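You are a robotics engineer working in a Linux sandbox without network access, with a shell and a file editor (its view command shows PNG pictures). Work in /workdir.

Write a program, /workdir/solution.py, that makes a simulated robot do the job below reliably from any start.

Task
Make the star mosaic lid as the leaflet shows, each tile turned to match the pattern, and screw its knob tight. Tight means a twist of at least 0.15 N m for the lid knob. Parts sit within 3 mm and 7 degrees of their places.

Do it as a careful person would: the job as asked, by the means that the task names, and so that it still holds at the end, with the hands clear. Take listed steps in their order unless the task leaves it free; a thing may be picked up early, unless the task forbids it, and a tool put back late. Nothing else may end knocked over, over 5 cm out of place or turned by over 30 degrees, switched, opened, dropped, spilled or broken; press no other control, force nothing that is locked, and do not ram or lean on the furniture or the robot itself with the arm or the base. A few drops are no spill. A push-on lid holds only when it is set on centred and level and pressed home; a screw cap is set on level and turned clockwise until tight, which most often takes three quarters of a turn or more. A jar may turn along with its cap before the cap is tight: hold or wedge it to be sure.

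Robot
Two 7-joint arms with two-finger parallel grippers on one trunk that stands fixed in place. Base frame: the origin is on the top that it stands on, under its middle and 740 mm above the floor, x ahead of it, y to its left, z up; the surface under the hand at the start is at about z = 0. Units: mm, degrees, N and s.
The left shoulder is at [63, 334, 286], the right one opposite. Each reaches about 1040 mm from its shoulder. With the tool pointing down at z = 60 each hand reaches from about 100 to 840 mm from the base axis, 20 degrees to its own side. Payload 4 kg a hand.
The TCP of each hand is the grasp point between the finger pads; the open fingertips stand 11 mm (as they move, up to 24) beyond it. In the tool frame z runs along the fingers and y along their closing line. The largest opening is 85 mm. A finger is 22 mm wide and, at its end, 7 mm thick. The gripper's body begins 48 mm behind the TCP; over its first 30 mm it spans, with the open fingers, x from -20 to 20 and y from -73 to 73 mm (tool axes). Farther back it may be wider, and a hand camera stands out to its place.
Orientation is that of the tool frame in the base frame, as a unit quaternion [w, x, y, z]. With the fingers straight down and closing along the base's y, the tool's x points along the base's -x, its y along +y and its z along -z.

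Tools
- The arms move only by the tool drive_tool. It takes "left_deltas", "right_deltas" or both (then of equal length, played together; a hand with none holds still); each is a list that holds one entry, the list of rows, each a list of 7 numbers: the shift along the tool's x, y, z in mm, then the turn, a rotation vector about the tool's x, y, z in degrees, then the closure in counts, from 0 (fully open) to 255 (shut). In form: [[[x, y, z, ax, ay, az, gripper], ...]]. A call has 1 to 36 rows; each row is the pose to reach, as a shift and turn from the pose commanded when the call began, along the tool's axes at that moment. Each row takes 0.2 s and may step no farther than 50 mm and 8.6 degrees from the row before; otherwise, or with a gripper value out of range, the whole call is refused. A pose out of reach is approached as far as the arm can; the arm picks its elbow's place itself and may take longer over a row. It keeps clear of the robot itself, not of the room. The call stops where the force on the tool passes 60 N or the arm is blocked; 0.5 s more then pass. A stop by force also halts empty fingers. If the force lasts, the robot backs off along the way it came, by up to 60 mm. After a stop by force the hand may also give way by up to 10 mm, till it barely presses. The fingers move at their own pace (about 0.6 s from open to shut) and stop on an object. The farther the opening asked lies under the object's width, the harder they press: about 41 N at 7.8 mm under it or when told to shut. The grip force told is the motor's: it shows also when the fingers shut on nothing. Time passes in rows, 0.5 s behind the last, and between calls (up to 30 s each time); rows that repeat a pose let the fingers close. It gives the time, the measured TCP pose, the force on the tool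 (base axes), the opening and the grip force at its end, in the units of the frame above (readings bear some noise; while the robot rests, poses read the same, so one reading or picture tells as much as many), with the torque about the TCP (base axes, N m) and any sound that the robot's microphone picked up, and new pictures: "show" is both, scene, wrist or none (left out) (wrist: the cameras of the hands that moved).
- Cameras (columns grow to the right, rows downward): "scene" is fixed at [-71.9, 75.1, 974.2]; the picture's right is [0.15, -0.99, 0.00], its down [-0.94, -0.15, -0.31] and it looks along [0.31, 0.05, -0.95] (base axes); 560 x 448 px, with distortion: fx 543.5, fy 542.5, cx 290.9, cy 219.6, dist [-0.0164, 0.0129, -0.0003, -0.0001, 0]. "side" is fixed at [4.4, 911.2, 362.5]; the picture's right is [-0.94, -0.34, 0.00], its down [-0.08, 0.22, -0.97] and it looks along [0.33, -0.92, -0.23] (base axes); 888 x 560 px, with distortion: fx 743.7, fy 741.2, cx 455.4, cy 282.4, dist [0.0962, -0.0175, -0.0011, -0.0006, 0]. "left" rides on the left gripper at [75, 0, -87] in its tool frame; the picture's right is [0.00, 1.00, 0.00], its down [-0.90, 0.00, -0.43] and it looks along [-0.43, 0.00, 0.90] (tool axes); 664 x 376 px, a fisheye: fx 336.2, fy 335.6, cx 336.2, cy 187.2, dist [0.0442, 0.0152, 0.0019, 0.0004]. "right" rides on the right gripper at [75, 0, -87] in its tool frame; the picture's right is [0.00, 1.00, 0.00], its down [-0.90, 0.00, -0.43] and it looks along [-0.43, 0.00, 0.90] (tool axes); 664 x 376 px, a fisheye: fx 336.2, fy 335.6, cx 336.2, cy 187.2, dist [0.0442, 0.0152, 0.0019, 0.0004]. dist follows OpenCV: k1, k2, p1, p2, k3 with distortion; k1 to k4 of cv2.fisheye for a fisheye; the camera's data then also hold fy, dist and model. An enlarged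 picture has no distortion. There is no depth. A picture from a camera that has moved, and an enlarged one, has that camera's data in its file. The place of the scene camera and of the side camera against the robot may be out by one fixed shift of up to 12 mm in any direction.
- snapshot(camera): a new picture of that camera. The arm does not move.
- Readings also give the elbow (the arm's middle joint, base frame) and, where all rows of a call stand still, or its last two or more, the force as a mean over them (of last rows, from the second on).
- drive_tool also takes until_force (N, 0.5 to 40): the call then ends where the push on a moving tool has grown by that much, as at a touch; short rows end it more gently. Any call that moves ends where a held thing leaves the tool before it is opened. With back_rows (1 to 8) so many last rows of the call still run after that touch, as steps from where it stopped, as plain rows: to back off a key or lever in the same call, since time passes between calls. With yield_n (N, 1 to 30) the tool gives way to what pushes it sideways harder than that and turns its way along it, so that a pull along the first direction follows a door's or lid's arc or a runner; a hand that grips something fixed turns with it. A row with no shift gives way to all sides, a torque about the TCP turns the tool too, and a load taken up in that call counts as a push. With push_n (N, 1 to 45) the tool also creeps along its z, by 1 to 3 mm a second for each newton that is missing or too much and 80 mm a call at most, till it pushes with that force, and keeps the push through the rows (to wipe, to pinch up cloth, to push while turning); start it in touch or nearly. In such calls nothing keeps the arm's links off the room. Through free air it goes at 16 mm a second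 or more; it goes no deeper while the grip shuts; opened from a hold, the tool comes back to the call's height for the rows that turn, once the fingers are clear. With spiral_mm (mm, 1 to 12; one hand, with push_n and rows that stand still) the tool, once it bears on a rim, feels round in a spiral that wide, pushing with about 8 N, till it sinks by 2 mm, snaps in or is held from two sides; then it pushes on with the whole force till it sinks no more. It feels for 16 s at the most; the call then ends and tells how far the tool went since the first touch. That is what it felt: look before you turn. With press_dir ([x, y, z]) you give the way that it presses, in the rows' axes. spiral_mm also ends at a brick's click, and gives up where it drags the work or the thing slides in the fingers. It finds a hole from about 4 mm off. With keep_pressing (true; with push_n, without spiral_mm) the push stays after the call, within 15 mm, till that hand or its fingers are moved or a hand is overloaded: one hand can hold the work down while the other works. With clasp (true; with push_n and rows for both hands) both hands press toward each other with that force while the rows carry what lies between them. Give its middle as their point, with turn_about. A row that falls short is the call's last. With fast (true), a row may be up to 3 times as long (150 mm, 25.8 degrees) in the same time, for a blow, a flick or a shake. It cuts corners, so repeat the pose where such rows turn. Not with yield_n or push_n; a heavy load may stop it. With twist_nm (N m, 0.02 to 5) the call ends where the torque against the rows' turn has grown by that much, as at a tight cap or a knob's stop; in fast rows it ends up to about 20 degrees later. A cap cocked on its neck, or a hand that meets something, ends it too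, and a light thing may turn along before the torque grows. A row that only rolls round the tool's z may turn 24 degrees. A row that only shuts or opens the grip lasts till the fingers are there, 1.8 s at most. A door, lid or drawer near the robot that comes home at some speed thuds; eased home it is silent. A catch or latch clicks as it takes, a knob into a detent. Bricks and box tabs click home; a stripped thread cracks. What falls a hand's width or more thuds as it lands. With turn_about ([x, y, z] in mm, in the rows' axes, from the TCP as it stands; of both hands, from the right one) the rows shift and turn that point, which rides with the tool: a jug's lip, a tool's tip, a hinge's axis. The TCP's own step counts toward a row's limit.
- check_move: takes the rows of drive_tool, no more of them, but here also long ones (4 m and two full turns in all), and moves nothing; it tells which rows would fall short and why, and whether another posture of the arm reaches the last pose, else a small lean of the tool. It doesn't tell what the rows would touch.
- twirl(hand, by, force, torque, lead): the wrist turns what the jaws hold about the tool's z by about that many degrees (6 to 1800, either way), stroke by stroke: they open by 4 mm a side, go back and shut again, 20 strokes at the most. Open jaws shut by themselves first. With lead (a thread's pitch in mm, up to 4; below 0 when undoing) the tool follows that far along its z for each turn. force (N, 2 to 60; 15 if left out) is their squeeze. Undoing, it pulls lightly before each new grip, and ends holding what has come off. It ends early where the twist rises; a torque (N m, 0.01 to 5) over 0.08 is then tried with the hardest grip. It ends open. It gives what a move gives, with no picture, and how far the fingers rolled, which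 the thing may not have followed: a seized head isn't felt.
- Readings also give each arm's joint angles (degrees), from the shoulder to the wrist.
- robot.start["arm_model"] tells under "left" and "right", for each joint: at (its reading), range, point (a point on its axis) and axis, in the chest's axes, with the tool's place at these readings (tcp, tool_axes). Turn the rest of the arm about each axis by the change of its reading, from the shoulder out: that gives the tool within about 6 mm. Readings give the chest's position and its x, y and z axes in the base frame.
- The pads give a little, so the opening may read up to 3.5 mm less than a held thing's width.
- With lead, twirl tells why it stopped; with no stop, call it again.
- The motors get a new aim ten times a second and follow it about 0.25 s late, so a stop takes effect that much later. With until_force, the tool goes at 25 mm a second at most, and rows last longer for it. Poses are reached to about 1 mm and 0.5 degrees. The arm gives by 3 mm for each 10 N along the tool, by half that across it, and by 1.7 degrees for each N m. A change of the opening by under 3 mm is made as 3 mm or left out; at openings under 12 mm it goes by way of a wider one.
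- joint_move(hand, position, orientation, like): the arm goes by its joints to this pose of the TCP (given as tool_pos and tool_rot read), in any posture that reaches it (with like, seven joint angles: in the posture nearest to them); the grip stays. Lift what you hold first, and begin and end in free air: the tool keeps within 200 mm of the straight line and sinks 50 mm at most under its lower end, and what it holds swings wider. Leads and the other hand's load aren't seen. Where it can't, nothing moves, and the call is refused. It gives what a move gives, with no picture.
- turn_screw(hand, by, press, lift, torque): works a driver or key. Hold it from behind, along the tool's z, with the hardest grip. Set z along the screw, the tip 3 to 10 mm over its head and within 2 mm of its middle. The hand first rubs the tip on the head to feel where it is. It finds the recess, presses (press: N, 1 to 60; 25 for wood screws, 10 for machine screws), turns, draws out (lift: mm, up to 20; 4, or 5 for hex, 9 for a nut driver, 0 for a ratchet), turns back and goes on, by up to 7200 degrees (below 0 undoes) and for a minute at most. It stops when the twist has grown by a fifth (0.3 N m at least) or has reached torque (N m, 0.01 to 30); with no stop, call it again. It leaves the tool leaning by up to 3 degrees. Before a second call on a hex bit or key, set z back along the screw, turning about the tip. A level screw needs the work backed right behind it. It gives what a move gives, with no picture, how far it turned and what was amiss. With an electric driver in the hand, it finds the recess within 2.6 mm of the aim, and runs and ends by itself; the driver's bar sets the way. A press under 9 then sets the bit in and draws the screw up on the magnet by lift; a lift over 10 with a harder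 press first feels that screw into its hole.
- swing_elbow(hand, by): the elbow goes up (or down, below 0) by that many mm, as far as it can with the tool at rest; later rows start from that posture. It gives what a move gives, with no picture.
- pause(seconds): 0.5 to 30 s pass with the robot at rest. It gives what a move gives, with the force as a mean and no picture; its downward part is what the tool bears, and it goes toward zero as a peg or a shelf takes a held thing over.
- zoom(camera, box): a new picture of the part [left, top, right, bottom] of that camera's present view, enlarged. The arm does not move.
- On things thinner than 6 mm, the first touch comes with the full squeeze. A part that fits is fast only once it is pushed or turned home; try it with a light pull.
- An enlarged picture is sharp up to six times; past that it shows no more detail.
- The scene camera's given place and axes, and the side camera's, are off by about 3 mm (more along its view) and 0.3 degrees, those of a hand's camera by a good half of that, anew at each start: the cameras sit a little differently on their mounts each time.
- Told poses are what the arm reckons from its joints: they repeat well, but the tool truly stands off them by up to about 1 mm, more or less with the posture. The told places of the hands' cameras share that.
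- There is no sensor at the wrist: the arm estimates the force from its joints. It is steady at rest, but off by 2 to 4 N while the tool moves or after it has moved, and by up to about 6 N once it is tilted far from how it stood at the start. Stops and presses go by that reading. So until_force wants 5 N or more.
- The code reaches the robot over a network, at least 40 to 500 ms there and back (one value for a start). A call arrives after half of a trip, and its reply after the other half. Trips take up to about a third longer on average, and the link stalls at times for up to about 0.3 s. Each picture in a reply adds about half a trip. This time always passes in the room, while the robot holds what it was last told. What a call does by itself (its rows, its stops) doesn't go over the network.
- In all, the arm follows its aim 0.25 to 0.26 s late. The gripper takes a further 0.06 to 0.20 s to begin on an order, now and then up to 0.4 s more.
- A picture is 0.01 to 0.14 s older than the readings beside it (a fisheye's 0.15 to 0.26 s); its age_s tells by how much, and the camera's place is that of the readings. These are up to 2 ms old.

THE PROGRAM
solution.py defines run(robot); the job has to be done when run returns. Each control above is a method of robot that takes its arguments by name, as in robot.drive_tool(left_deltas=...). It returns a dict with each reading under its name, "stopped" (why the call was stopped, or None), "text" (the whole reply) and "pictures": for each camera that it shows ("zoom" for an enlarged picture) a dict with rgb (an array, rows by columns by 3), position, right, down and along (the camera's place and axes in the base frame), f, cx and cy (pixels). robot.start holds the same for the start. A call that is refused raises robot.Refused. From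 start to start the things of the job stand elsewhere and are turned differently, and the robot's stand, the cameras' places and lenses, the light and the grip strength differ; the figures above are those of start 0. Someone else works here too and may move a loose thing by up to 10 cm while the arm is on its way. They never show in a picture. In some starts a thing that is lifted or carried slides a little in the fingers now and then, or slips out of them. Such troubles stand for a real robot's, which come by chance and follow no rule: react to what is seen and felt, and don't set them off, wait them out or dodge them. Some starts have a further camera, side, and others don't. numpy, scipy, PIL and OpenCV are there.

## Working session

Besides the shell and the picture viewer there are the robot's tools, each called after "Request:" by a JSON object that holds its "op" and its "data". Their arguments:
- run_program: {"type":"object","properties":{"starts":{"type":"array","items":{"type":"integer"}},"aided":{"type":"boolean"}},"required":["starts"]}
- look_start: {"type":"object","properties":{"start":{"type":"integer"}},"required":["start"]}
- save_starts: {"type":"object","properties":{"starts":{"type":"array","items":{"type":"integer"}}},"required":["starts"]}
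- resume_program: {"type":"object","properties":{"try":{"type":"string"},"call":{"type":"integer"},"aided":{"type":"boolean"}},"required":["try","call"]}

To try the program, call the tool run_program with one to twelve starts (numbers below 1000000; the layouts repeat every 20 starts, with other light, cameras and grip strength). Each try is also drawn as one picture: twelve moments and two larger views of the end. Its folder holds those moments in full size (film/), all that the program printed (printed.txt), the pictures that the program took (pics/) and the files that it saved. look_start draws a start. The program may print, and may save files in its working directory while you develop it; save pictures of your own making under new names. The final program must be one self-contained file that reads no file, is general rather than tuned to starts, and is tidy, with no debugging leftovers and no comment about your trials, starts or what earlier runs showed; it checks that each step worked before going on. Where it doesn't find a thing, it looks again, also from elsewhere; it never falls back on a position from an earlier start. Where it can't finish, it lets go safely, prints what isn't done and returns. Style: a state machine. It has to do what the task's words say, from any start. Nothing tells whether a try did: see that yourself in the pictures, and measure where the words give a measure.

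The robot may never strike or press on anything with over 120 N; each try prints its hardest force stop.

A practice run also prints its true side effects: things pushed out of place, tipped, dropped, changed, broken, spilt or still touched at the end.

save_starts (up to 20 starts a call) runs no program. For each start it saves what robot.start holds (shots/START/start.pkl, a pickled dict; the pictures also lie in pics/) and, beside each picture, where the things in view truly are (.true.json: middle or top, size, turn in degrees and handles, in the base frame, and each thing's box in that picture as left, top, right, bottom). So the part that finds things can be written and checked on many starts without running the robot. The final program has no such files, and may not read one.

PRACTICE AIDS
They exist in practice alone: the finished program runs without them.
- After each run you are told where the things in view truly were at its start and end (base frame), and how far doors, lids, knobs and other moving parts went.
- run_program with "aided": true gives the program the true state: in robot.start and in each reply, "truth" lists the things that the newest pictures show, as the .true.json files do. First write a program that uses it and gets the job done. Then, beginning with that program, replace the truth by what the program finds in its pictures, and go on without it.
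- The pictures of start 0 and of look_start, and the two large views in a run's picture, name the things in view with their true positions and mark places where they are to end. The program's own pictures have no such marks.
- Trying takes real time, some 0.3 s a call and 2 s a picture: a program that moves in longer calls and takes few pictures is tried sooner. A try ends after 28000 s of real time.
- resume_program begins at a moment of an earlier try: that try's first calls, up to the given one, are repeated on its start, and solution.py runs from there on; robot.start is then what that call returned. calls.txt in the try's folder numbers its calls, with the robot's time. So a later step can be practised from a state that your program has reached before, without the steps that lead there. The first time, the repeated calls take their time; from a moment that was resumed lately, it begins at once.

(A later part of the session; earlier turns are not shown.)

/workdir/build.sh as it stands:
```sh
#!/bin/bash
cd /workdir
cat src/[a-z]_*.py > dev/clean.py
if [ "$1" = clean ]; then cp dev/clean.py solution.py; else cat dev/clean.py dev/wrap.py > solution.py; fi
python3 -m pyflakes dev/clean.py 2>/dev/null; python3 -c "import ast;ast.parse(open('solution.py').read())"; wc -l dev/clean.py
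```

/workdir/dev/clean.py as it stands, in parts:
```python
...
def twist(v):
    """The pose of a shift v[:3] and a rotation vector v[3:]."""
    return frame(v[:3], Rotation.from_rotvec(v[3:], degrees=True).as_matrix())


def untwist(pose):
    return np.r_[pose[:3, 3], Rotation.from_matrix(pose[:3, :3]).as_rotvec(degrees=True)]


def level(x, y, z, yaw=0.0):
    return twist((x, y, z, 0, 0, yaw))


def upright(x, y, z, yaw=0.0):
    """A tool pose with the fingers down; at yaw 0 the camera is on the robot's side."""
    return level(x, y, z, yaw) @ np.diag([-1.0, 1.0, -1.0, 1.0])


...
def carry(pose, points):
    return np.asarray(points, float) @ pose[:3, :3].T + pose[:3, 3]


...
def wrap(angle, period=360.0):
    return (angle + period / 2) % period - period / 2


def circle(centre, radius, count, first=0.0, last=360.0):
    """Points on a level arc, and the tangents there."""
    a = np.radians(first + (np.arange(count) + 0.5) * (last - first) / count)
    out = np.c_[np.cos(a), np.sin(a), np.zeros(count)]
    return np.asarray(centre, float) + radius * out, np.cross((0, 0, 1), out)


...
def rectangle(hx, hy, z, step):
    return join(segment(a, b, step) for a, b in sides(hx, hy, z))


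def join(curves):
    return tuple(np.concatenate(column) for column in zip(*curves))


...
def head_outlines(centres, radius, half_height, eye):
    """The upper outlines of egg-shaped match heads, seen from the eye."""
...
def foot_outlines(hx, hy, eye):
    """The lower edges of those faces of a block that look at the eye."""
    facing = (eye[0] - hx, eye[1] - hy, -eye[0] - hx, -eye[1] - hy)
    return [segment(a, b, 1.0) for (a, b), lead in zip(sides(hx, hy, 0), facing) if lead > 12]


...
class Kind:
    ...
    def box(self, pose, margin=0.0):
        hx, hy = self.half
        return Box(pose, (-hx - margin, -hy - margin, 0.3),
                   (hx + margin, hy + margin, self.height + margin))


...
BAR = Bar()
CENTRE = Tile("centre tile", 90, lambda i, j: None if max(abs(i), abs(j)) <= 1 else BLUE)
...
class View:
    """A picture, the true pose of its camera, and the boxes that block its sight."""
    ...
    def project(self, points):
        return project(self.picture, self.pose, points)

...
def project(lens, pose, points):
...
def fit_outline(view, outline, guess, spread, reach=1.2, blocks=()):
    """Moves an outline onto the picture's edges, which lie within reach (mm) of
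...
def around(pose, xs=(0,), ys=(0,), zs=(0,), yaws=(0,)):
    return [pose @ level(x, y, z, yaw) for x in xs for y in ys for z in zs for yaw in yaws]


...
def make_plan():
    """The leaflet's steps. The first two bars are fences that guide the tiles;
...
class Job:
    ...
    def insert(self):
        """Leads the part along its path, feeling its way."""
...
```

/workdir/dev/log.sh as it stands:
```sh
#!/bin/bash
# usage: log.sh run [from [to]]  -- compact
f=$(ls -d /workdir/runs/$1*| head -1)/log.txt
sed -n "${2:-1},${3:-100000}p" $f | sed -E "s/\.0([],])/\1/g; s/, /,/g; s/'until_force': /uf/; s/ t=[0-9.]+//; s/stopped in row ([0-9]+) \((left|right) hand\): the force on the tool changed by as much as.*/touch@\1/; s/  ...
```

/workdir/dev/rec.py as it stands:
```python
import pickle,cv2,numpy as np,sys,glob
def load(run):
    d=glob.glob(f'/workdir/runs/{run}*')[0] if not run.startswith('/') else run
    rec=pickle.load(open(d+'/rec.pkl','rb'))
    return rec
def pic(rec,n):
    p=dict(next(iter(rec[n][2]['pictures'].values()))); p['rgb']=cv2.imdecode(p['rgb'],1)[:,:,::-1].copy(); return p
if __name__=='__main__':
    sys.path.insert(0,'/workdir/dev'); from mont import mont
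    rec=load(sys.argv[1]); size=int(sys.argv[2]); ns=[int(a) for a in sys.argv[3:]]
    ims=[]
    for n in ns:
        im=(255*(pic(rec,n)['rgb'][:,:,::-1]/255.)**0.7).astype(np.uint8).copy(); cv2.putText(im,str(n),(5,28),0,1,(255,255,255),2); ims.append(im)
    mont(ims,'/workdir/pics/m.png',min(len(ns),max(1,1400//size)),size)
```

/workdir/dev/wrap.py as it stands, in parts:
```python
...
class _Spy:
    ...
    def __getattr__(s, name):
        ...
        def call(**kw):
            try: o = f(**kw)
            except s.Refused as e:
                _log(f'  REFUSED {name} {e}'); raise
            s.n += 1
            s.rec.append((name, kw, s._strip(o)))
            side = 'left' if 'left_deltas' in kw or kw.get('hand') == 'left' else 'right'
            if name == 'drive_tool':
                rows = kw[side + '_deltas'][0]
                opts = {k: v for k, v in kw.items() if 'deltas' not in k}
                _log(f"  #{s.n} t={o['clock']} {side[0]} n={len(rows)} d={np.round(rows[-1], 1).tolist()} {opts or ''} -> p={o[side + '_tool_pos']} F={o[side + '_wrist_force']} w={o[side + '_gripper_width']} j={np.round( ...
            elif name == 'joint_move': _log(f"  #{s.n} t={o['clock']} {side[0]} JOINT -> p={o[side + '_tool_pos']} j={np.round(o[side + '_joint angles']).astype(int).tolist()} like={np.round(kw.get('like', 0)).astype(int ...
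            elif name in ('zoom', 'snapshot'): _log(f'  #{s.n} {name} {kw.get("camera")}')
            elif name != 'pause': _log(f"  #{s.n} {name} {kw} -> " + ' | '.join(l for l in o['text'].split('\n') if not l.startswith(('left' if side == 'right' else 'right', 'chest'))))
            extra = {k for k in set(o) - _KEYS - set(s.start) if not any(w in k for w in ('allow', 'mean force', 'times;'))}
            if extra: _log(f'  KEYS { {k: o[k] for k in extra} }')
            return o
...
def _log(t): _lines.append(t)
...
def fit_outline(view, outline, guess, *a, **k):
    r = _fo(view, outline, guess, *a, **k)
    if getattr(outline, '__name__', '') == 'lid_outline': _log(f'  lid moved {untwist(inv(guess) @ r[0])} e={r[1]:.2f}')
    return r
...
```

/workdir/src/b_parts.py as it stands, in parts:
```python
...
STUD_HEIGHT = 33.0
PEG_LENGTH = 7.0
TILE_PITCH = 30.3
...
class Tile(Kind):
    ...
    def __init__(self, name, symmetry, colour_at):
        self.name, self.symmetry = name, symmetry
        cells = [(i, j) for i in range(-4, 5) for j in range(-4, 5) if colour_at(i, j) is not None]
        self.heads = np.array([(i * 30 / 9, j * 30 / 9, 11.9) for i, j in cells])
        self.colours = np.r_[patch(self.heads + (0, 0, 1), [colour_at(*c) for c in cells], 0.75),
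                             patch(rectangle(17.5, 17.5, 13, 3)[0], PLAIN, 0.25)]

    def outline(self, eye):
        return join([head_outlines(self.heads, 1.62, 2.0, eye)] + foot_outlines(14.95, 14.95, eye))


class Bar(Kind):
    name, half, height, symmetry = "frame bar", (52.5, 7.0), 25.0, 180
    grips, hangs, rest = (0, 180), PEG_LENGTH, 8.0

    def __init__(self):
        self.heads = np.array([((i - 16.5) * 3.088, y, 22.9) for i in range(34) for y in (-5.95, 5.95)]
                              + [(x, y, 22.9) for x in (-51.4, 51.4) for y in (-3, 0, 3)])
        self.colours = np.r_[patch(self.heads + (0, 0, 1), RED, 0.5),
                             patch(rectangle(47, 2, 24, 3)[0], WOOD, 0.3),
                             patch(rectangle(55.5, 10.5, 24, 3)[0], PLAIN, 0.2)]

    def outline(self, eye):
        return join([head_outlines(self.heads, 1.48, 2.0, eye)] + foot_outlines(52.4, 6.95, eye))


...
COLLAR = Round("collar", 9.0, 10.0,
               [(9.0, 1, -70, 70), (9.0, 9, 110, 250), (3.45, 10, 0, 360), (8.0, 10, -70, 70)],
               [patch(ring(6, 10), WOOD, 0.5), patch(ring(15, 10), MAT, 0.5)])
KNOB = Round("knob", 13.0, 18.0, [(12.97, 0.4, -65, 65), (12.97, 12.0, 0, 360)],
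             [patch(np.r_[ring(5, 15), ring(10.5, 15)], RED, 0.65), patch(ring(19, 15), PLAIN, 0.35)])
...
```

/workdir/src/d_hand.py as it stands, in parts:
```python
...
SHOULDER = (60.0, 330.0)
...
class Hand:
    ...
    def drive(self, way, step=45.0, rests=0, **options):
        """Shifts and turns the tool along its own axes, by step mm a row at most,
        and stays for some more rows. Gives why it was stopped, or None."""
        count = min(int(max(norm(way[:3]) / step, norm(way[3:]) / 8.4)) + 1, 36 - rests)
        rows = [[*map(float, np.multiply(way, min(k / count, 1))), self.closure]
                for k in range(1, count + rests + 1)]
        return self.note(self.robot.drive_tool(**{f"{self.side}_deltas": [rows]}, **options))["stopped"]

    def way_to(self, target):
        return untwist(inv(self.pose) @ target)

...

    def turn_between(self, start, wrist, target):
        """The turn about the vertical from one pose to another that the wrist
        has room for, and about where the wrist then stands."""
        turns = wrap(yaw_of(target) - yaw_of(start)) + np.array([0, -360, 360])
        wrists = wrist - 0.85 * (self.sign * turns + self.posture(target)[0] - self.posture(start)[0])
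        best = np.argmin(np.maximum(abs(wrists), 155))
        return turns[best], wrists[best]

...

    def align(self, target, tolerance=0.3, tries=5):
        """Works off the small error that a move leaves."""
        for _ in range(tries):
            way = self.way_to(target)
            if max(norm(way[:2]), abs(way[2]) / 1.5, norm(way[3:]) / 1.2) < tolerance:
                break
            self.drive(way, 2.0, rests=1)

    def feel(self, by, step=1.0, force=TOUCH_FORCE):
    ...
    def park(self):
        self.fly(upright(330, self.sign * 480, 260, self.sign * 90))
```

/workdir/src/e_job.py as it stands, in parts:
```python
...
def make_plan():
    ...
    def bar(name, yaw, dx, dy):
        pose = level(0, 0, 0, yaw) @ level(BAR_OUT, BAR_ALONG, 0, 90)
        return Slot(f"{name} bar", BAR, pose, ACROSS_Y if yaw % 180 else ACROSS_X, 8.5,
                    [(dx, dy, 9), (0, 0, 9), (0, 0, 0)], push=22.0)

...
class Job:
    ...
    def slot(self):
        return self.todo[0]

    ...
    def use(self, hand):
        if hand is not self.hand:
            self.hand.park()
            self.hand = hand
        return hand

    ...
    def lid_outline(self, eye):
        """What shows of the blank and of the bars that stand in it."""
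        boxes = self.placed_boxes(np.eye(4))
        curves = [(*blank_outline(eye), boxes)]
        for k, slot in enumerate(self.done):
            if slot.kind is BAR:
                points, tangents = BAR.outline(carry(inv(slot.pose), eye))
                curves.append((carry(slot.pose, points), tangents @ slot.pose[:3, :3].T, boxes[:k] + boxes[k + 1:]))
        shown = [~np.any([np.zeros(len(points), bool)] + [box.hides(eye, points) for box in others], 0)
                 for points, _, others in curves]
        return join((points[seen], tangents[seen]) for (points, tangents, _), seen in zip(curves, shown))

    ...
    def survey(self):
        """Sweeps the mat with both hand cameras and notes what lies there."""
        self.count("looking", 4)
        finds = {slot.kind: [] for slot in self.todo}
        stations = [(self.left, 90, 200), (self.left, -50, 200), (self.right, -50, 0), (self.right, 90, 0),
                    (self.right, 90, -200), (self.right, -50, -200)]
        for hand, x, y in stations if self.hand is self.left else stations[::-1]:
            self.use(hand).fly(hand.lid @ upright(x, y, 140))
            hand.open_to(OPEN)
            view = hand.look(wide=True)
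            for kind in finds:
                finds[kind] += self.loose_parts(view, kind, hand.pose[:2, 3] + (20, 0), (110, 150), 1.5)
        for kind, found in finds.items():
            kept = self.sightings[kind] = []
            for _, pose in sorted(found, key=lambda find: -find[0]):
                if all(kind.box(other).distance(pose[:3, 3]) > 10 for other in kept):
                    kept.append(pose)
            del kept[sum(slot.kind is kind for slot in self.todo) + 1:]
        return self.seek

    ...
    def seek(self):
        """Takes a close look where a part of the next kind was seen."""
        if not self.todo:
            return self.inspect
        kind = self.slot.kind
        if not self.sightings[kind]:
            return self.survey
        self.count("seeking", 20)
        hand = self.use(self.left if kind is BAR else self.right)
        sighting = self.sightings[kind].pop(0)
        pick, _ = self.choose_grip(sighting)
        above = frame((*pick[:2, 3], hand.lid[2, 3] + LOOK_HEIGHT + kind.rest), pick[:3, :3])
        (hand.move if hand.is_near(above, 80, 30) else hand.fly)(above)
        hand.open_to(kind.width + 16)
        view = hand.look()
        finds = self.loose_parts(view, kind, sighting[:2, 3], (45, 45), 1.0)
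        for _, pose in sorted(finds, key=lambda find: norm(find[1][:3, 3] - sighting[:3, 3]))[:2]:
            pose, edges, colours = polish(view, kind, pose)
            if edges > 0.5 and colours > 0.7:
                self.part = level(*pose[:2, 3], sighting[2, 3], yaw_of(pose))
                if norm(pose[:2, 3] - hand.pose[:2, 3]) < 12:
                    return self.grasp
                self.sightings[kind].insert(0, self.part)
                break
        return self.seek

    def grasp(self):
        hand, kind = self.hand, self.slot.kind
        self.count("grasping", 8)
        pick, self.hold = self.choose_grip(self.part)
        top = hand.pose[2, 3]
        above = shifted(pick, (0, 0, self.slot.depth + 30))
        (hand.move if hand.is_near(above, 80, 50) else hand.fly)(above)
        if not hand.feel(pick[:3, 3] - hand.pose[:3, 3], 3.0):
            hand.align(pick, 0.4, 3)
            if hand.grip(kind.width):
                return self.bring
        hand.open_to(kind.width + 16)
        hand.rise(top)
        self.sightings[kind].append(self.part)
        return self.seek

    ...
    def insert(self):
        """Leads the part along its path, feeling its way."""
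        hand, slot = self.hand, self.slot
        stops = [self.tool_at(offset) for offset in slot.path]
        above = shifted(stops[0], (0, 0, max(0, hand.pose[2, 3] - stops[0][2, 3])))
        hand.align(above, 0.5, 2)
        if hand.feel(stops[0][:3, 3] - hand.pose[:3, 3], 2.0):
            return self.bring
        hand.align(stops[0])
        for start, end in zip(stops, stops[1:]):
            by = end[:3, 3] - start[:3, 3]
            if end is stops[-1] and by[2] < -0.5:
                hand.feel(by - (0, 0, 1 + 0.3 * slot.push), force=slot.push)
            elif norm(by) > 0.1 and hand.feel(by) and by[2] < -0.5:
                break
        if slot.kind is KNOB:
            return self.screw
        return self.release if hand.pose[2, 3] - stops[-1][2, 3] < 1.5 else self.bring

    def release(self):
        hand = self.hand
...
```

View /workdir/pics/m.png

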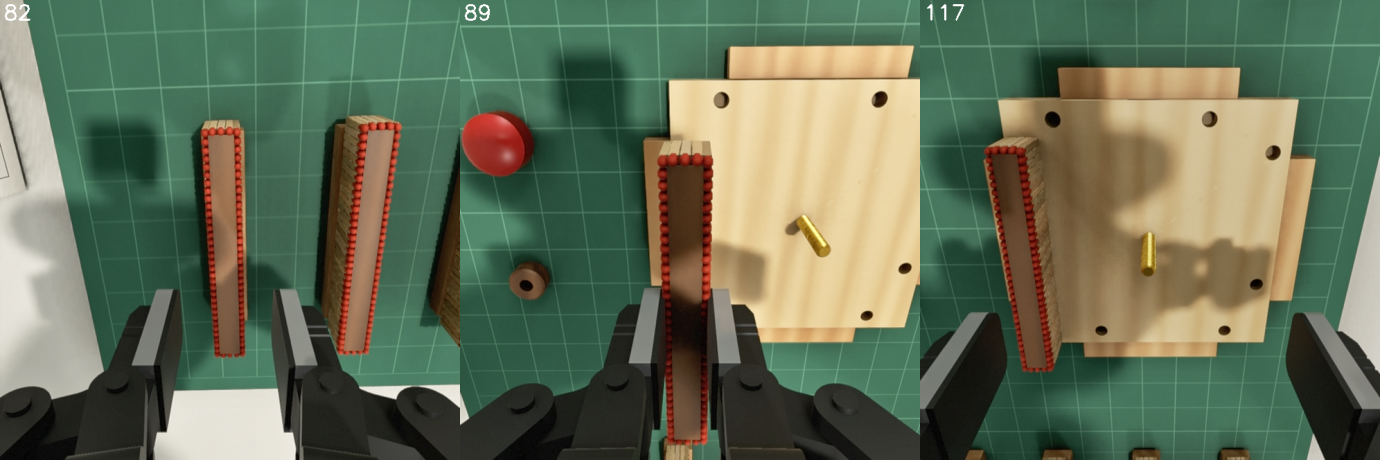

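```bash
cd /workdir && cat > dev/t2.py <<'E'
import sys; sys.path.insert(0,'dev')
from clean import *
from rec import load,pic
np.set_printoptions(precision=2,suppress=True,linewidth=160)
rec=load('007')
EL=twist([1.72,-0.57,2.37,0.09,0.02,-0.03]); ER=twist([1.23,-1.23,-2.43,-0.1,0.04,-0.02])
lid=twist([272.61,25.14,38.8,0,0,0])
plan=make_plan()
def show(v,curves,name,box=None,s=2):
    im=(255*(v.rgb/255)**.6).astype(np.uint8)[:,:,::-1].copy(); im=cv2.resize(im,None,fx=s,fy=s,interpolation=cv2.INTER_CUBIC)
    for P in curves:
        for u in v.project(P): cv2.circle(im,tuple(int(16*((c+.5)*s-.5)) for c in u),14,(255,255,0),-1,cv2.LINE_AA,4)
    if box: im=im[box[1]*s:box[3]*s,box[0]*s:box[2]*s]
    cv2.imwrite(name,im)
for n,E,k in ((117,EL,1),(161,EL,2),(192,ER,2),(223,ER,2)):
    v=View(pic(rec,n),E)
    boxes=[BAR.box(lid@s.pose,2) for s in plan[:k]]
    L,e=fit_outline(v,blank_outline,lid,(1,1,1,.002,.002,1),blocks=boxes+([CENTRE.box(lid,2),CENTRE.box(lid@level(30,0,0),2)] if n>170 else []))
    print(n,'lid',untwist(L),round(e,2))
    for s in plan[:k]:
        heads=lambda eye: head_outlines(BAR.heads,1.48,2.0,eye)
        H,e=max((fit_outline(v,heads,g,(2,2,2,.01,.01,2)) for g in around(L@s.pose,(-1,0,1),(-1,0,1),(-2,))),key=lambda r:r[1])
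        print('   heads',untwist(inv(L@s.pose)@H),round(e,2))
        if n==192 and s is plan[0]: show(v,[carry(H,heads(carry(inv(H),v.eye))[0]),carry(L@s.pose,join(foot_outlines(52.4,6.95,carry(inv(H),v.eye)))[0])],'pics/m.png')
E
python3 dev/t2.py; python3 - <<'E'
import json,glob
print(open(glob.glob('/workdir/shots/3/pics/*scene.true.json')[0]).read()[:700])
E
```

```text
117 lid [273.02  24.87  38.76  -0.     0.    -0.05] 0.96
   heads [-0.21 -0.33 -1.51  0.   -0.   -0.14] 0.88
161 lid [272.83  24.72  39.02  -0.    -0.    -0.2 ] 0.9
   heads [-0.28  0.02 -1.94 -0.   -0.   -0.36] 0.87
   heads [-0.08 -0.03 -1.64  0.   -0.   -0.1 ] 0.96
192 lid [273.1   24.27  38.79  -0.    -0.     0.07] 0.95
   heads [-0.22  0.05 -1.8  -0.   -0.   -0.33] 0.87
   heads [ 0.12 -0.1  -1.82  0.   -0.   -0.04] 0.99
223 lid [272.99  24.25  38.98  -0.    -0.     0.07] 0.96
   heads [-0.13 -0.17 -1.75 -0.   -0.    0.07] 0.9
   heads [ 0.07 -0.08 -1.76  0.   -0.   -0.04] 0.97
{"time_s": 0.0, "things": [{"name": "frame bar", "centre": [217.0, 230.0, 44.0], "size": [105.0, 14.0, 32.0], "yaw": -90.0, "tilt": 0, "foot_top_z": [28.0, 60.0], "box": [132, 225, 191, 237]}, {"name": "frame bar", "centre": [275.0, 230.0, 44.0], "size": [105.0, 14.0, 32.0], "yaw": -90.0, "tilt": 0, "foot_top_z": [28.0, 60.0], "box": [135, 195, 195, 207]}, {"name": "frame bar", "centre": [333.0, 230.0, 44.0], "size": [105.0, 14.0, 32.0], "yaw": -90.0, "tilt": 0, "foot_top_z": [28.0, 60.0], "box": [140, 165, 197, 179]}, {"name": "frame bar", "centre": [391.0, 230.0, 44.0], "size": [105.0, 14.0, 32.0], "yaw": -90.0, "tilt": 0, "foot_top_z": [28.0, 60.0], "box": [143, 137, 201, 150]}, {"name": 
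```

View /workdir/pics/m.png

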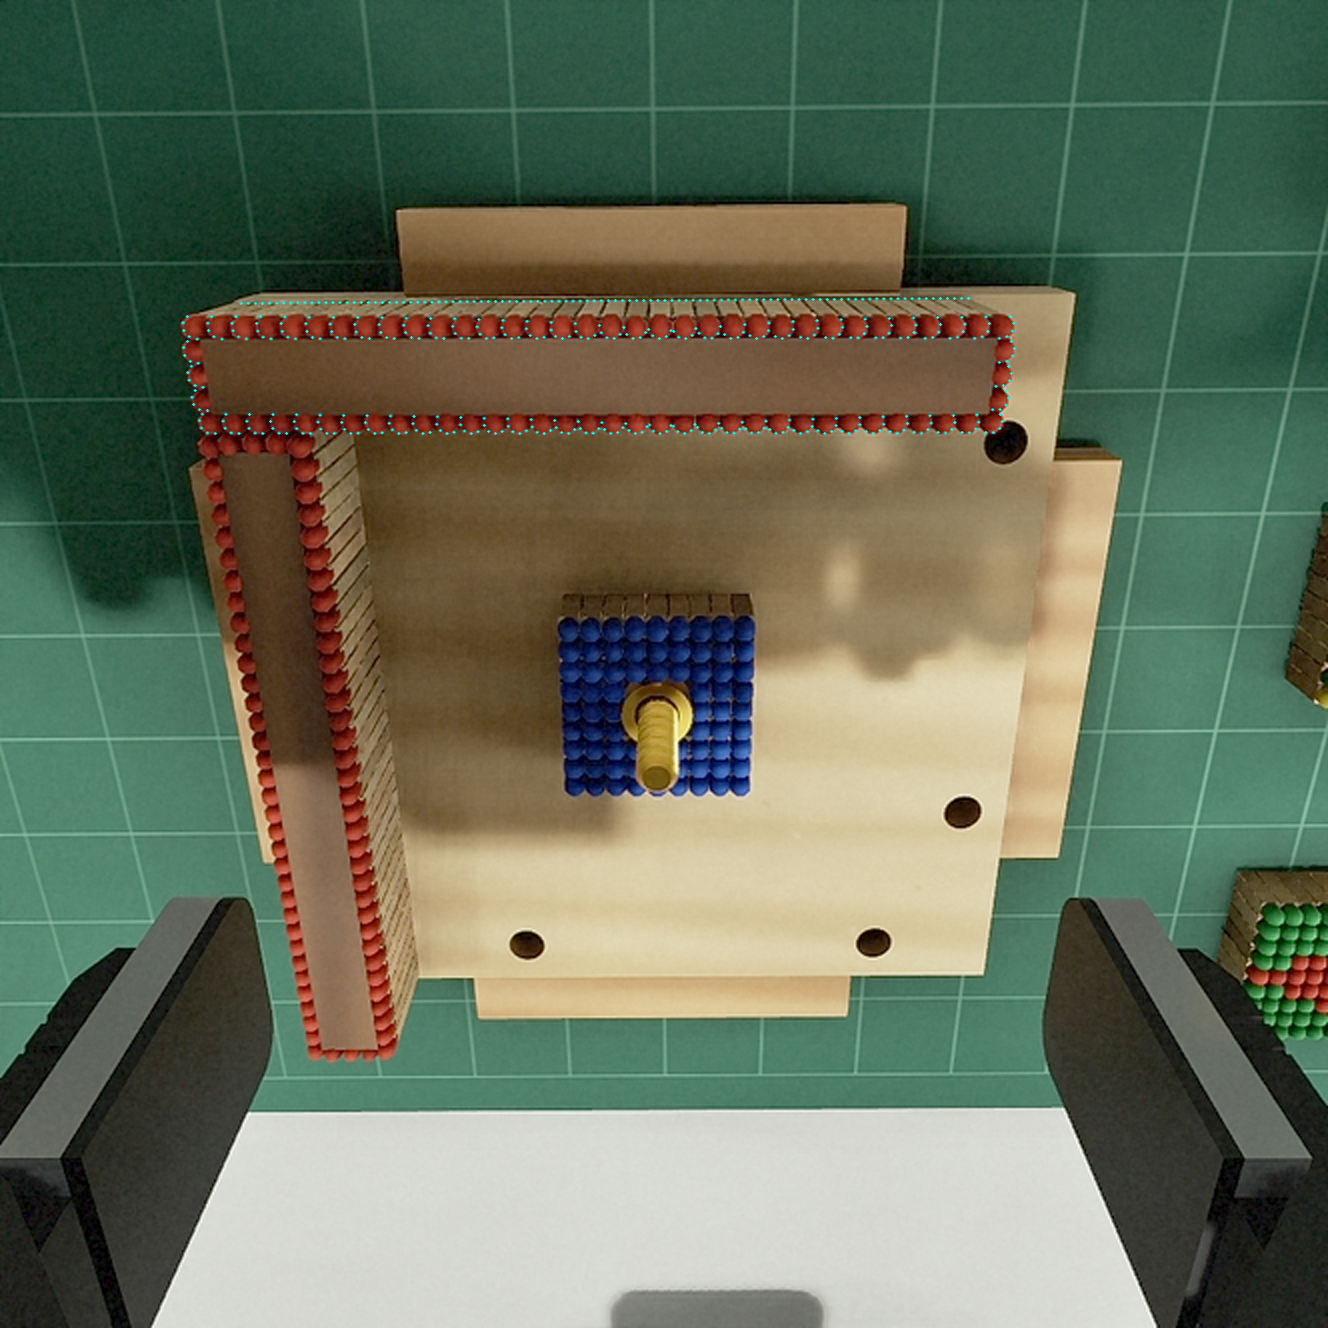

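```bash
cd /workdir && python3 - <<'E'
p='src/b_parts.py'
s=open(p).read()
s=s.replace("PEG_LENGTH = 7.0","PEG_LENGTH = 8.0").replace("(52.5, 7.0), 25.0, 180","(52.5, 7.0), 24.0, 180").replace("PEG_LENGTH, 8.0","PEG_LENGTH, 9.0").replace("22.9","21.3").replace("rectangle(47, 2, 24, 3)","rectangle(47, 2, 22.5, 3)").replace("rectangle(55.5, 10.5, 24, 3)","rectangle(55.5, 10.5, 22.5, 3)")
s=s.replace("j * 30 / 9, 11.9)","j * 30 / 9, 11.6)")
open(p,'w').write(s)
p='src/d_hand.py'
s=open(p).read()
s=s.replace('''    def align(self, target, tolerance=0.3, tries=5):
        """Works off the small error that a move leaves."""
        for _ in range(tries):
            way = self.way_to(target)
            if max(norm(way[:2]), abs(way[2]) / 1.5, norm(way[3:]) / 1.2) < tolerance:
                break
            self.drive(way, 2.0, rests=1)
''','''    def align(self, target, tolerance=0.35, tries=4):
        """Works off the small error that a move leaves."""
        for _ in range(tries):
            way = self.way_to(target)
            if max(norm(way[:2]), abs(way[2]) / 1.7, norm(way[3:5]) / 2, abs(way[5])) < tolerance:
                break
            self.drive(0.8 * way, 2.0, rests=1)
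''')
s=s.replace('''    def turn_between(''','''    def ease(self, pose):
        """How far a low pose lies within the arm's reach."""
        distance = norm(pose[:2, 3] - (SHOULDER[0], self.sign * SHOULDER[1]))
        return min(distance - 225, 712 - distance)

    def turn_between(''')
s=s.replace("upright(330, self.sign * 480, 260, self.sign * 90)","upright(400, self.sign * 520, 290, self.sign * 90)")
open(p,'w').write(s)
p='src/e_job.py'
s=open(p).read()
s=s.replace("[(dx, dy, 9), (0, 0, 9), (0, 0, 0)], push=22.0)","[(dx, dy, 10), (0, 0, 10), (0, 0, 0)], push=15.0)").replace("ACROSS_X, 8.5,","ACROSS_X, 8.0,")
s=s.replace('''        hand = self.use(self.left if kind is BAR else self.right)
        sighting = self.sightings[kind].pop(0)
''','''        sighting = self.sightings[kind].pop(0)
        if self.hand.ease(sighting) < 40:
            self.use(max(self.left, self.right, key=lambda hand: hand.ease(sighting)))
        hand = self.hand
''')
s=s.replace("(self.left, -50, 200), (self.right, -50, 0)","(self.left, -35, 200), (self.right, -35, 0)").replace("(self.right, -50, -200)","(self.right, -35, -200)")
s=s.replace("points, tangents = BAR.outline(carry(inv(slot.pose), eye))","points, tangents = (column[::3] for column in BAR.outline(carry(inv(slot.pose), eye)))")
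s=s.replace('''        if slot.kind is KNOB:
            return self.screw
''','''        if slot.kind is KNOB:
            return self.screw
        if slot.kind in (BAR, CENTRE, COLLAR) and hand.pose[2, 3] - stops[-1][2, 3] > 1.5:
            hand.drive(np.zeros(6), rests=3, push_n=slot.push, spiral_mm=2)
''')
s=s.replace('''            return self.bring
        hand.align(stops[0])''','''            return self.bring
        hand.align(stops[0])''')
s=s.replace("        hand.align(above, 0.5, 2)\n","        hand.align(above, 0.8, 2)\n")
s=s.replace("hand.align(pick, 0.4, 3)","hand.align(pick, 0.45, 2)")
open(p,'w').write(s)
p='dev/wrap.py'
s=open(p).read()
s=s.replace("'times;'))","'times;', 'stopped in'))")
s=s.replace('''            elif name == 'joint_move':''','''                if 'spiral_mm' in kw: _log('  TEXT ' + ' | '.join(l for l in o['text'].split('\\n') if not l.startswith(('left_', 'right_', 'chest', 'clock', 'truth')))[:600])
            elif name == 'joint_move':''')
open(p,'w').write(s)
E
./build.sh
```

```text
952 dev/clean.py
```

Request:
{"op": "run_program", "data": {"starts": [3], "aided": true}}

```text
start 3: the program ran to its end; ended at 867 s after 522 calls; force stops 0; side effects: none; picture: runs/008_start3/film.png
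truly, at the start (base frame, mm): frame bar middle [217.0, 230.0, 44.0], turned -90.0 degrees; frame bar middle [275.0, 230.0, 44.0], turned -90.0 degrees; frame bar middle [333.0, 230.0, 44.0], turned -90.0 degrees; frame bar middle [391.0, 230.0, 44.0], turned -90.0 degrees; centre tile middle [282.0, -168.0, 34.0], turned -90.0 degrees; point tile middle [212.0, -100.0, 34.0], turned 0.0 degrees; point tile middle [212.0, -236.0, 34.0], turned -90.0 degrees; point tile middle [282.0, -236.0, 34.0], turned -180.0 degrees; point tile middle [352.0, -168.0, 34.0], turned -90.0 degrees; corner tile middle [212.0, -168.0, 34.0], turned 90.0 degrees; corner tile middle [282.0, -100.0, 34.0], turned 0.0 degrees; corner tile middle [352.0, -100.0, 34.0], turned -90.0 degrees; corner tile middle [352.0, -236.0, 34.0], turned 0.0 degrees; wooden collar middle [407.0, 60.0, 32.0], turned -90.0 degrees; lid knob middle [407.0, -10.0, 36.0], turned -90.0 degrees; mosaic lid leaflet middle [592.0, 4.0, 133.0], turned -90.0 degrees
truly, at the end (base frame, mm): frame bar middle [217.0, 230.0, 44.0], turned -90.0 degrees; frame bar middle [280.0, -27.0, 47.0], turned -180.0 degrees; frame bar middle [265.0, 78.0, 47.0], turned 0.0 degrees; frame bar middle [325.0, 33.0, 47.0], turned -90.0 degrees; centre tile middle [273.0, 25.0, 46.0], turned -90.0 degrees; point tile middle [273.0, -5.0, 46.0], turned 180.0 degrees; point tile middle [273.0, 56.0, 46.0], turned 0.0 degrees; point tile middle [303.0, 26.0, 46.0], turned -90.0 degrees; point tile middle [242.0, 26.0, 46.0], turned 90.0 degrees; corner tile middle [243.0, -5.0, 46.0], turned 180.0 degrees; corner tile middle [303.0, 56.0, 46.0], turned 0.0 degrees; corner tile middle [243.0, 56.0, 46.0], turned 90.0 degrees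; corner tile middle [303.0, -4.0, 46.0], turned -90.0 degrees; wooden collar middle [407.0, 60.0, 32.0], turned -90.0 degrees; lid knob middle [407.0, -10.0, 36.0], turned -90.0 degrees; white tray middle [177.0, -785.0, 15.0], turned -90.0 degrees
Stopped: looking failed for the near bar
Not done: near bar, collar, knob
calls 522 real 599 {('seeking', 3): 2, ('grasping', 3): 2, ('seeking', 6): 2, ('looking', 12): 5}
```

```bash
cd /workdir && dev/log.sh 008 | grep -E "^[A-Z]|fit |lid moved|STOP|TEXT|KEYS|RAISED|frame bar" | sed -E 's/ w=[0-9.]+ j=.*\]( STOP|$)/\1/' | grep -v -E "^(BRING|RELEASE|CHECK|GRASP|INSERT)" | sed -E 's/ n=9//; s/lid moved/L/' | cut -c1-150 | tail -n +8
```

```text
 search ['frame bar'] 0.83@[119,204,89]
 fit frame bar lid:[118.89 204.76 -1.86 0.17 -0.02 90.09] vs guess:[ 0.61 0.24 0.98 0.01 -0.02 0.33] e=0.95 c=0.96
 fit frame bar lid:[53. 7.32 49.35 0.25 -0.24 90.2 ] vs guess:[-0. 0.01 1.96 -0. -0.46 0. ] e=0.61 c=0.84
 L [-0.33 0.05 0. -0. 0. 0.02] e=1.00
 #92 r n=16 d=[0,-0,15.5,-0,-0,-0,255] {uf15.0} -> p=[325.3,32.3,78.2] F=[0.4,-0.7,2] STOP touch@16
 L [-0.14 0.13 0. -0. 0. 0.03] e=0.93
 fit frame bar lid:[52.76 7.16 0.38 0.47 0.51 90.05] vs guess:[ 0.04 -0.16 0.38 0.62 0.03 0.05] e=0.88 c=0.98
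SEEK left bar
 search ['frame bar'] 0.78@[62,204,89]
 fit frame bar lid:[ 61.55 204.61 -1.89 0.17 -0.02 90. ] vs guess:[ 0.47 0.22 0.87 0.01 -0.03 0.35] e=0.95 c=0.96
 fit frame bar lid:[ -9.71 53.11 48.59 -0.05 0.39 179.94] vs guess:[ 1.08 0.01 1.02 -0. 0.12 0. ] e=0.64 c=0.77
 L [ 0.37 -0.2 0. -0. -0. -0.01] e=1.00
 L [-0.17 -0.15 0. -0. -0. -0.03] e=0.74
 fit frame bar lid:[ -6.99 52.59 0.54 -0.07 -0.76 -179.93] vs guess:[-0.13 0.01 0.54 0.48 -0.05 0.06] e=0.90 c=0.98
SEEK centre tile
 fit centre tile lid:[ 9.73 -193.01 -12.1 0.09 0.06 -0.01] vs guess:[ 0.46 -0.06 0.23 -0.01 -0.03 0.12] e=0.86 c=1.00
 fit centre tile lid:[-1. -0.51 40.38 0.1 0.18 0.21] vs guess:[ 0.03 -0.01 0.54 0. -0.14 -0. ] e=0.79 c=0.88
 L [ 0.09 0.23 0. -0. 0. 0.11] e=0.88
 #145 r n=24 d=[0.1,0,23.7,-0,-0,-0,255] {uf9.0} -> p=[272.9,24.7,69.5] F=[-0.1,-1.1,1.5] STOP touch@24
 L [ 0.33 0.01 0. -0. 0. -0.02] e=0.88
 fit centre tile lid:[ 0.57 -0.22 0.56 -0.25 -0.7 0.02] vs guess:[ 0.57 -0.22 0.56 -0.25 -0.7 0.02] e=0.83 c=0.90
SEEK far point tile
 fit point tile lid:[ 78.87 -194.08 -12.37 0.09 0.05 -0.13] vs guess:[-0.5 -0.07 0.08 -0. -0.04 0.22] e=0.87 c=1.00
SEEK far point tile
 fit point tile lid:[ 10.09 -261.26 -11.95 -0.01 -0. -89.96] vs guess:[-0.64 0.01 0.14 -0. -0.03 -0.3 ] e=0.86 c=0.99
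 fit point tile lid:[29.16 -1.85 38. -0.21 -0.57 -0.12] vs guess:[ 0.38 -0.01 -1.03 0. -0.35 0. ] e=0.76 c=0.81
 L [ 0.3 -0.27 -0. -0. 0. 0.15] e=0.79
 L [ 0.25 0.02 0. -0. 0. -0.09] e=0.81
 fit point tile lid:[30.33 -1.86 -0.55 0.01 0.26 -0.21] vs guess:[ 0.03 -1.86 -0.55 0.01 0.26 -0.21] e=0.86 c=1.00
SEEK left point tile
 fit point tile lid:[ -60.76 -260.55 -11.66 0.02 0.05 0.05] vs guess:[-0.1 -0.22 0.43 -0. 0.05 -0.02] e=0.85 c=1.00
 fit point tile lid:[-1.58 27.36 40.28 1.03 -1.28 89.94] vs guess:[-1.17 -0. 0.14 0. -1.45 -0. ] e=0.49 c=0.94
 L [-0.12 -0.03 0. -0. -0. -0.11] e=0.75
 #205 l n=21 d=[-0.4,0.1,20.7,0,0,0,255] {uf9.0} -> p=[271.6,57.8,69.8] F=[-1.7,-0.8,0.6] STOP touch@21
 L [ 0.06 0.67 0. 0. 0. -0.03] e=0.71
 fit point tile lid:[-0.88 30.98 -0.25 -0.06 -0.14 89.97] vs guess:[ 0.68 0.88 -0.25 -0.13 -0.05 -0.03] e=0.81 c=1.00
SEEK right point tile
 fit point tile lid:[ -60.18 -125.62 -11.65 0.01 0.02 89.97] vs guess:[0.2 0.03 0.39 0.01 0.03 0.12] e=0.79 c=1.00
 fit point tile lid:[ -0.78 -33.47 39.38 0.57 0.58 -90.08] vs guess:[-0.42 0.01 0.16 -0. 0.87 -0. ] e=0.42 c=0.85
 L [ 0.12 0.4 0. -0. 0. 0.06] e=0.76
 #230 l n=5 d=[0.1,-0,4.7,-0,-0,0,255] {uf9.0} -> p=[272.4,-5.3,70] F=[-1.7,-0.7,1.6] STOP touch@5
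 L [ 0. -0.21 0. -0. 0. -0.03] e=0.75
 fit point tile lid:[ -0.3 -32.17 -0.32 0.08 0.5 -90.05] vs guess:[ 1.87 -0.3 -0.32 -0.26 0.37 -0.05] e=0.85 c=0.97
SEEK near point tile
SEEK near point tile
SURVEY near point tile
 search ['frame bar'] 0.61@[-7,50,0] 0.61@[2,203,93]
 search ['frame bar'] 0.84@[-4,54,0] 0.64@[55,7,92] 0.62@[42,9,92]
 search ['frame bar'] 0.62@[53,6,88]
SEEK near point tile
 fit point tile lid:[ -2.53 -219.55 -11.67 0.01 0.05 -0.26] vs guess:[-0.07 -0.14 0.41 -0.01 0.04 -0.19] e=0.85 c=1.00
 fit point tile lid:[ -33.87 -1.45 40.37 -0.99 -0.33 -179.48] vs guess:[-0. 0.01 0.93 -0. -0.97 0. ] e=0.70 c=0.77
 L [-0.52 -0.23 0. 0. 0. -0.04] e=0.79
 #289 l n=5 d=[0,0,4.7,-0,-0,-0,255] {uf9.0} -> p=[241.1,24.7,69.2] F=[-3.5,0.4,1.5] STOP touch@5
 L [ 0.24 0.2 0. -0. -0. 0.06] e=0.77
 fit point tile lid:[ -31. -1.05 0.39 -0.57 0.11 -179.28] vs guess:[ 0.7 1.05 0.39 -0.07 -0.36 0.72] e=0.85 c=1.00
SEEK far left corner tile
 fit corner tile lid:[ 9.99 -125.9 -11.66 -0.02 0.01 0.08] vs guess:[-0.43 0. 0.39 -0.04 0.01 0.95] e=0.82 c=1.00
 fit corner tile lid:[28.31 28.39 38.94 1.31 -0.16 -0.12] vs guess:[ 0. 0.04 -0.8 0.97 0. 0. ] e=0.47 c=0.97
 L [ 0.03 -0.38 0. -0. -0. 0.04] e=0.80
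 L [-0.07 0.19 0. 0. 0. -0.04] e=0.72
 fit corner tile lid:[30.07 32.05 -0.93 -0.16 0.03 0.55] vs guess:[-0.23 1.75 -0.93 -0.16 0.03 0.55] e=0.77 c=0.99
SEEK far right corner tile
 fit corner tile lid:[ 80.09 -261.49 -11.83 -0.02 0.02 0.12] vs guess:[-0.18 0.28 0.28 -0.04 0.01 0.21] e=0.84 c=0.99
 fit corner tile lid:[ 28.45 -34.58 40.32 -0.54 0.21 -89.96] vs guess:[-0.01 -0.07 1.01 -0.36 -0. 0. ] e=0.68 c=0.79
 L [-0.16 0.16 0. 0. 0. 0.08] e=0.80
 L [ 0.25 0.07 0. -0. -0. -0.06] e=0.69
 fit corner tile lid:[ 30.99 -30.1 -0.06 0.13 0.36 -89.78] vs guess:[-0.2 0.69 -0.06 -0.14 0.31 0.22] e=0.84 c=0.99
SEEK near left corner tile
 fit corner tile lid:[ 79.85 -126.01 -11.51 -0.02 -0.01 -89.87] vs guess:[-0.53 -0.45 0.55 -0. -0.04 -0.75] e=0.80 c=0.99
 fit corner tile lid:[-35.42 27.48 38.35 1.3 -1.54 90.17] vs guess:[-1.1 -0. -1.3 0. -2.11 -0. ] e=0.45 c=0.92
 L [ 0.26 -0.13 0. 0. 0. -0.06] e=0.82
 L [ 0.03 0.12 0. -0. 0. 0.07] e=0.82
 fit corner tile lid:[-29.51 29.55 -0.28 -0.45 -0.14 90.4 ] vs guess:[-0.75 -0.79 -0.28 -0.38 0.2 0.4 ] e=0.98 c=0.99
SEEK near right corner tile
 fit corner tile lid:[ -60.37 -193.89 -12.03 0. 0.01 89.82] vs guess:[ 0.25 0.1 0.04 0. 0.02 -0.73] e=0.83 c=1.00
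 fit corner tile lid:[-32.91 -34.46 39.67 -0.45 0.33 179.78] vs guess:[-0.16 0.01 0.04 -0. 0.41 0. ] e=0.78 c=0.84
 L [ 0.05 -0.18 0. 0. 0. -0.02] e=0.78
 L [-0.05 0.05 0. -0. 0. 0.1 ] e=0.81
 fit corner tile lid:[-30.48 -30.45 -0.84 0.1 0.34 179.77] vs guess:[ 0.18 0.15 -0.84 0.22 -0.07 -0.23] e=0.94 c=0.94
SEEK right bar
 search ['frame bar'] 0.79@[4,204,89]
 fit frame bar lid:[ 3.6 205.03 -1.79 0.16 -0.02 89.94] vs guess:[ 0.38 0.14 0.87 -0. -0.02 0.4 ] e=0.97 c=0.96
 fit frame bar lid:[ 6.81 -54.59 49.9 0.09 -2.38 -0.11] vs guess:[ 1. -0. 1.94 0. -2.13 -0. ] e=0.50 c=0.77
 L [-0.21 0.81 0. 0. 0. 0.11] e=0.66
 #414 r n=16 d=[0.6,-0,15.5,-0,-0,-0,255] {uf15.0} -> p=[279.8,-26.7,77.9] F=[0.3,-1.3,1.1] STOP touch@15
 L [-0.41 0.45 0. 0. 0. -0.11] e=0.64
 fit frame bar lid:[ 7.21 -52.75 0.24 1.07 0.33 -0.02] vs guess:[ 0.09 -0.15 0.24 1.07 0.33 -0.02] e=0.96 c=0.94
SEEK near bar
SURVEY near bar
 search ['frame bar'] 0.59@[-18,-51,0]
 search ['frame bar'] 0.61@[26,-52,0]
 search ['frame bar'] 0.64@[54,3,92]
 search ['frame bar'] 0.85@[-5,53,0] 0.78@[8,-54,0] 0.65@[55,5,92]
 search ['frame bar'] 0.57@[-8,50,0]
SEEK near bar
SURVEY near bar
 search ['frame bar'] 0.59@[-7,50,0]
 search ['frame bar'] 0.82@[-3,52,0] 0.77@[8,-53,0] 0.65@[55,5,88]
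 search ['frame bar'] 0.62@[54,3,92]
 search ['frame bar'] 0.58@[25,-52,0]
 search ['frame bar'] 0.57@[-18,-52,0]
SEEK near bar
SURVEY near bar
 search ['frame bar'] 0.57@[-18,-52,0]
 search ['frame bar'] 0.58@[33,-52,0]
 search ['frame bar'] 0.63@[54,3,92]
 search ['frame bar'] 0.83@[-5,53,0] 0.79@[9,-54,0] 0.66@[55,3,88]
 search ['frame bar'] 0.59@[-7,50,0]
SEEK near bar
SURVEY near bar
 search ['frame bar'] 0.59@[-8,50,0]
 search ['frame bar'] 0.84@[-4,52,0] 0.80@[9,-54,0] 0.66@[55,4,88]
 search ['frame bar'] 0.63@[54,3,92]
 search ['frame bar'] 0.58@[25,-52,0]
 search ['frame bar'] 0.59@[-18,-51,0]
SEEK near bar
SURVEY near bar
 RAISED GiveUp looking failed for the near bar
FINISH near bar
```

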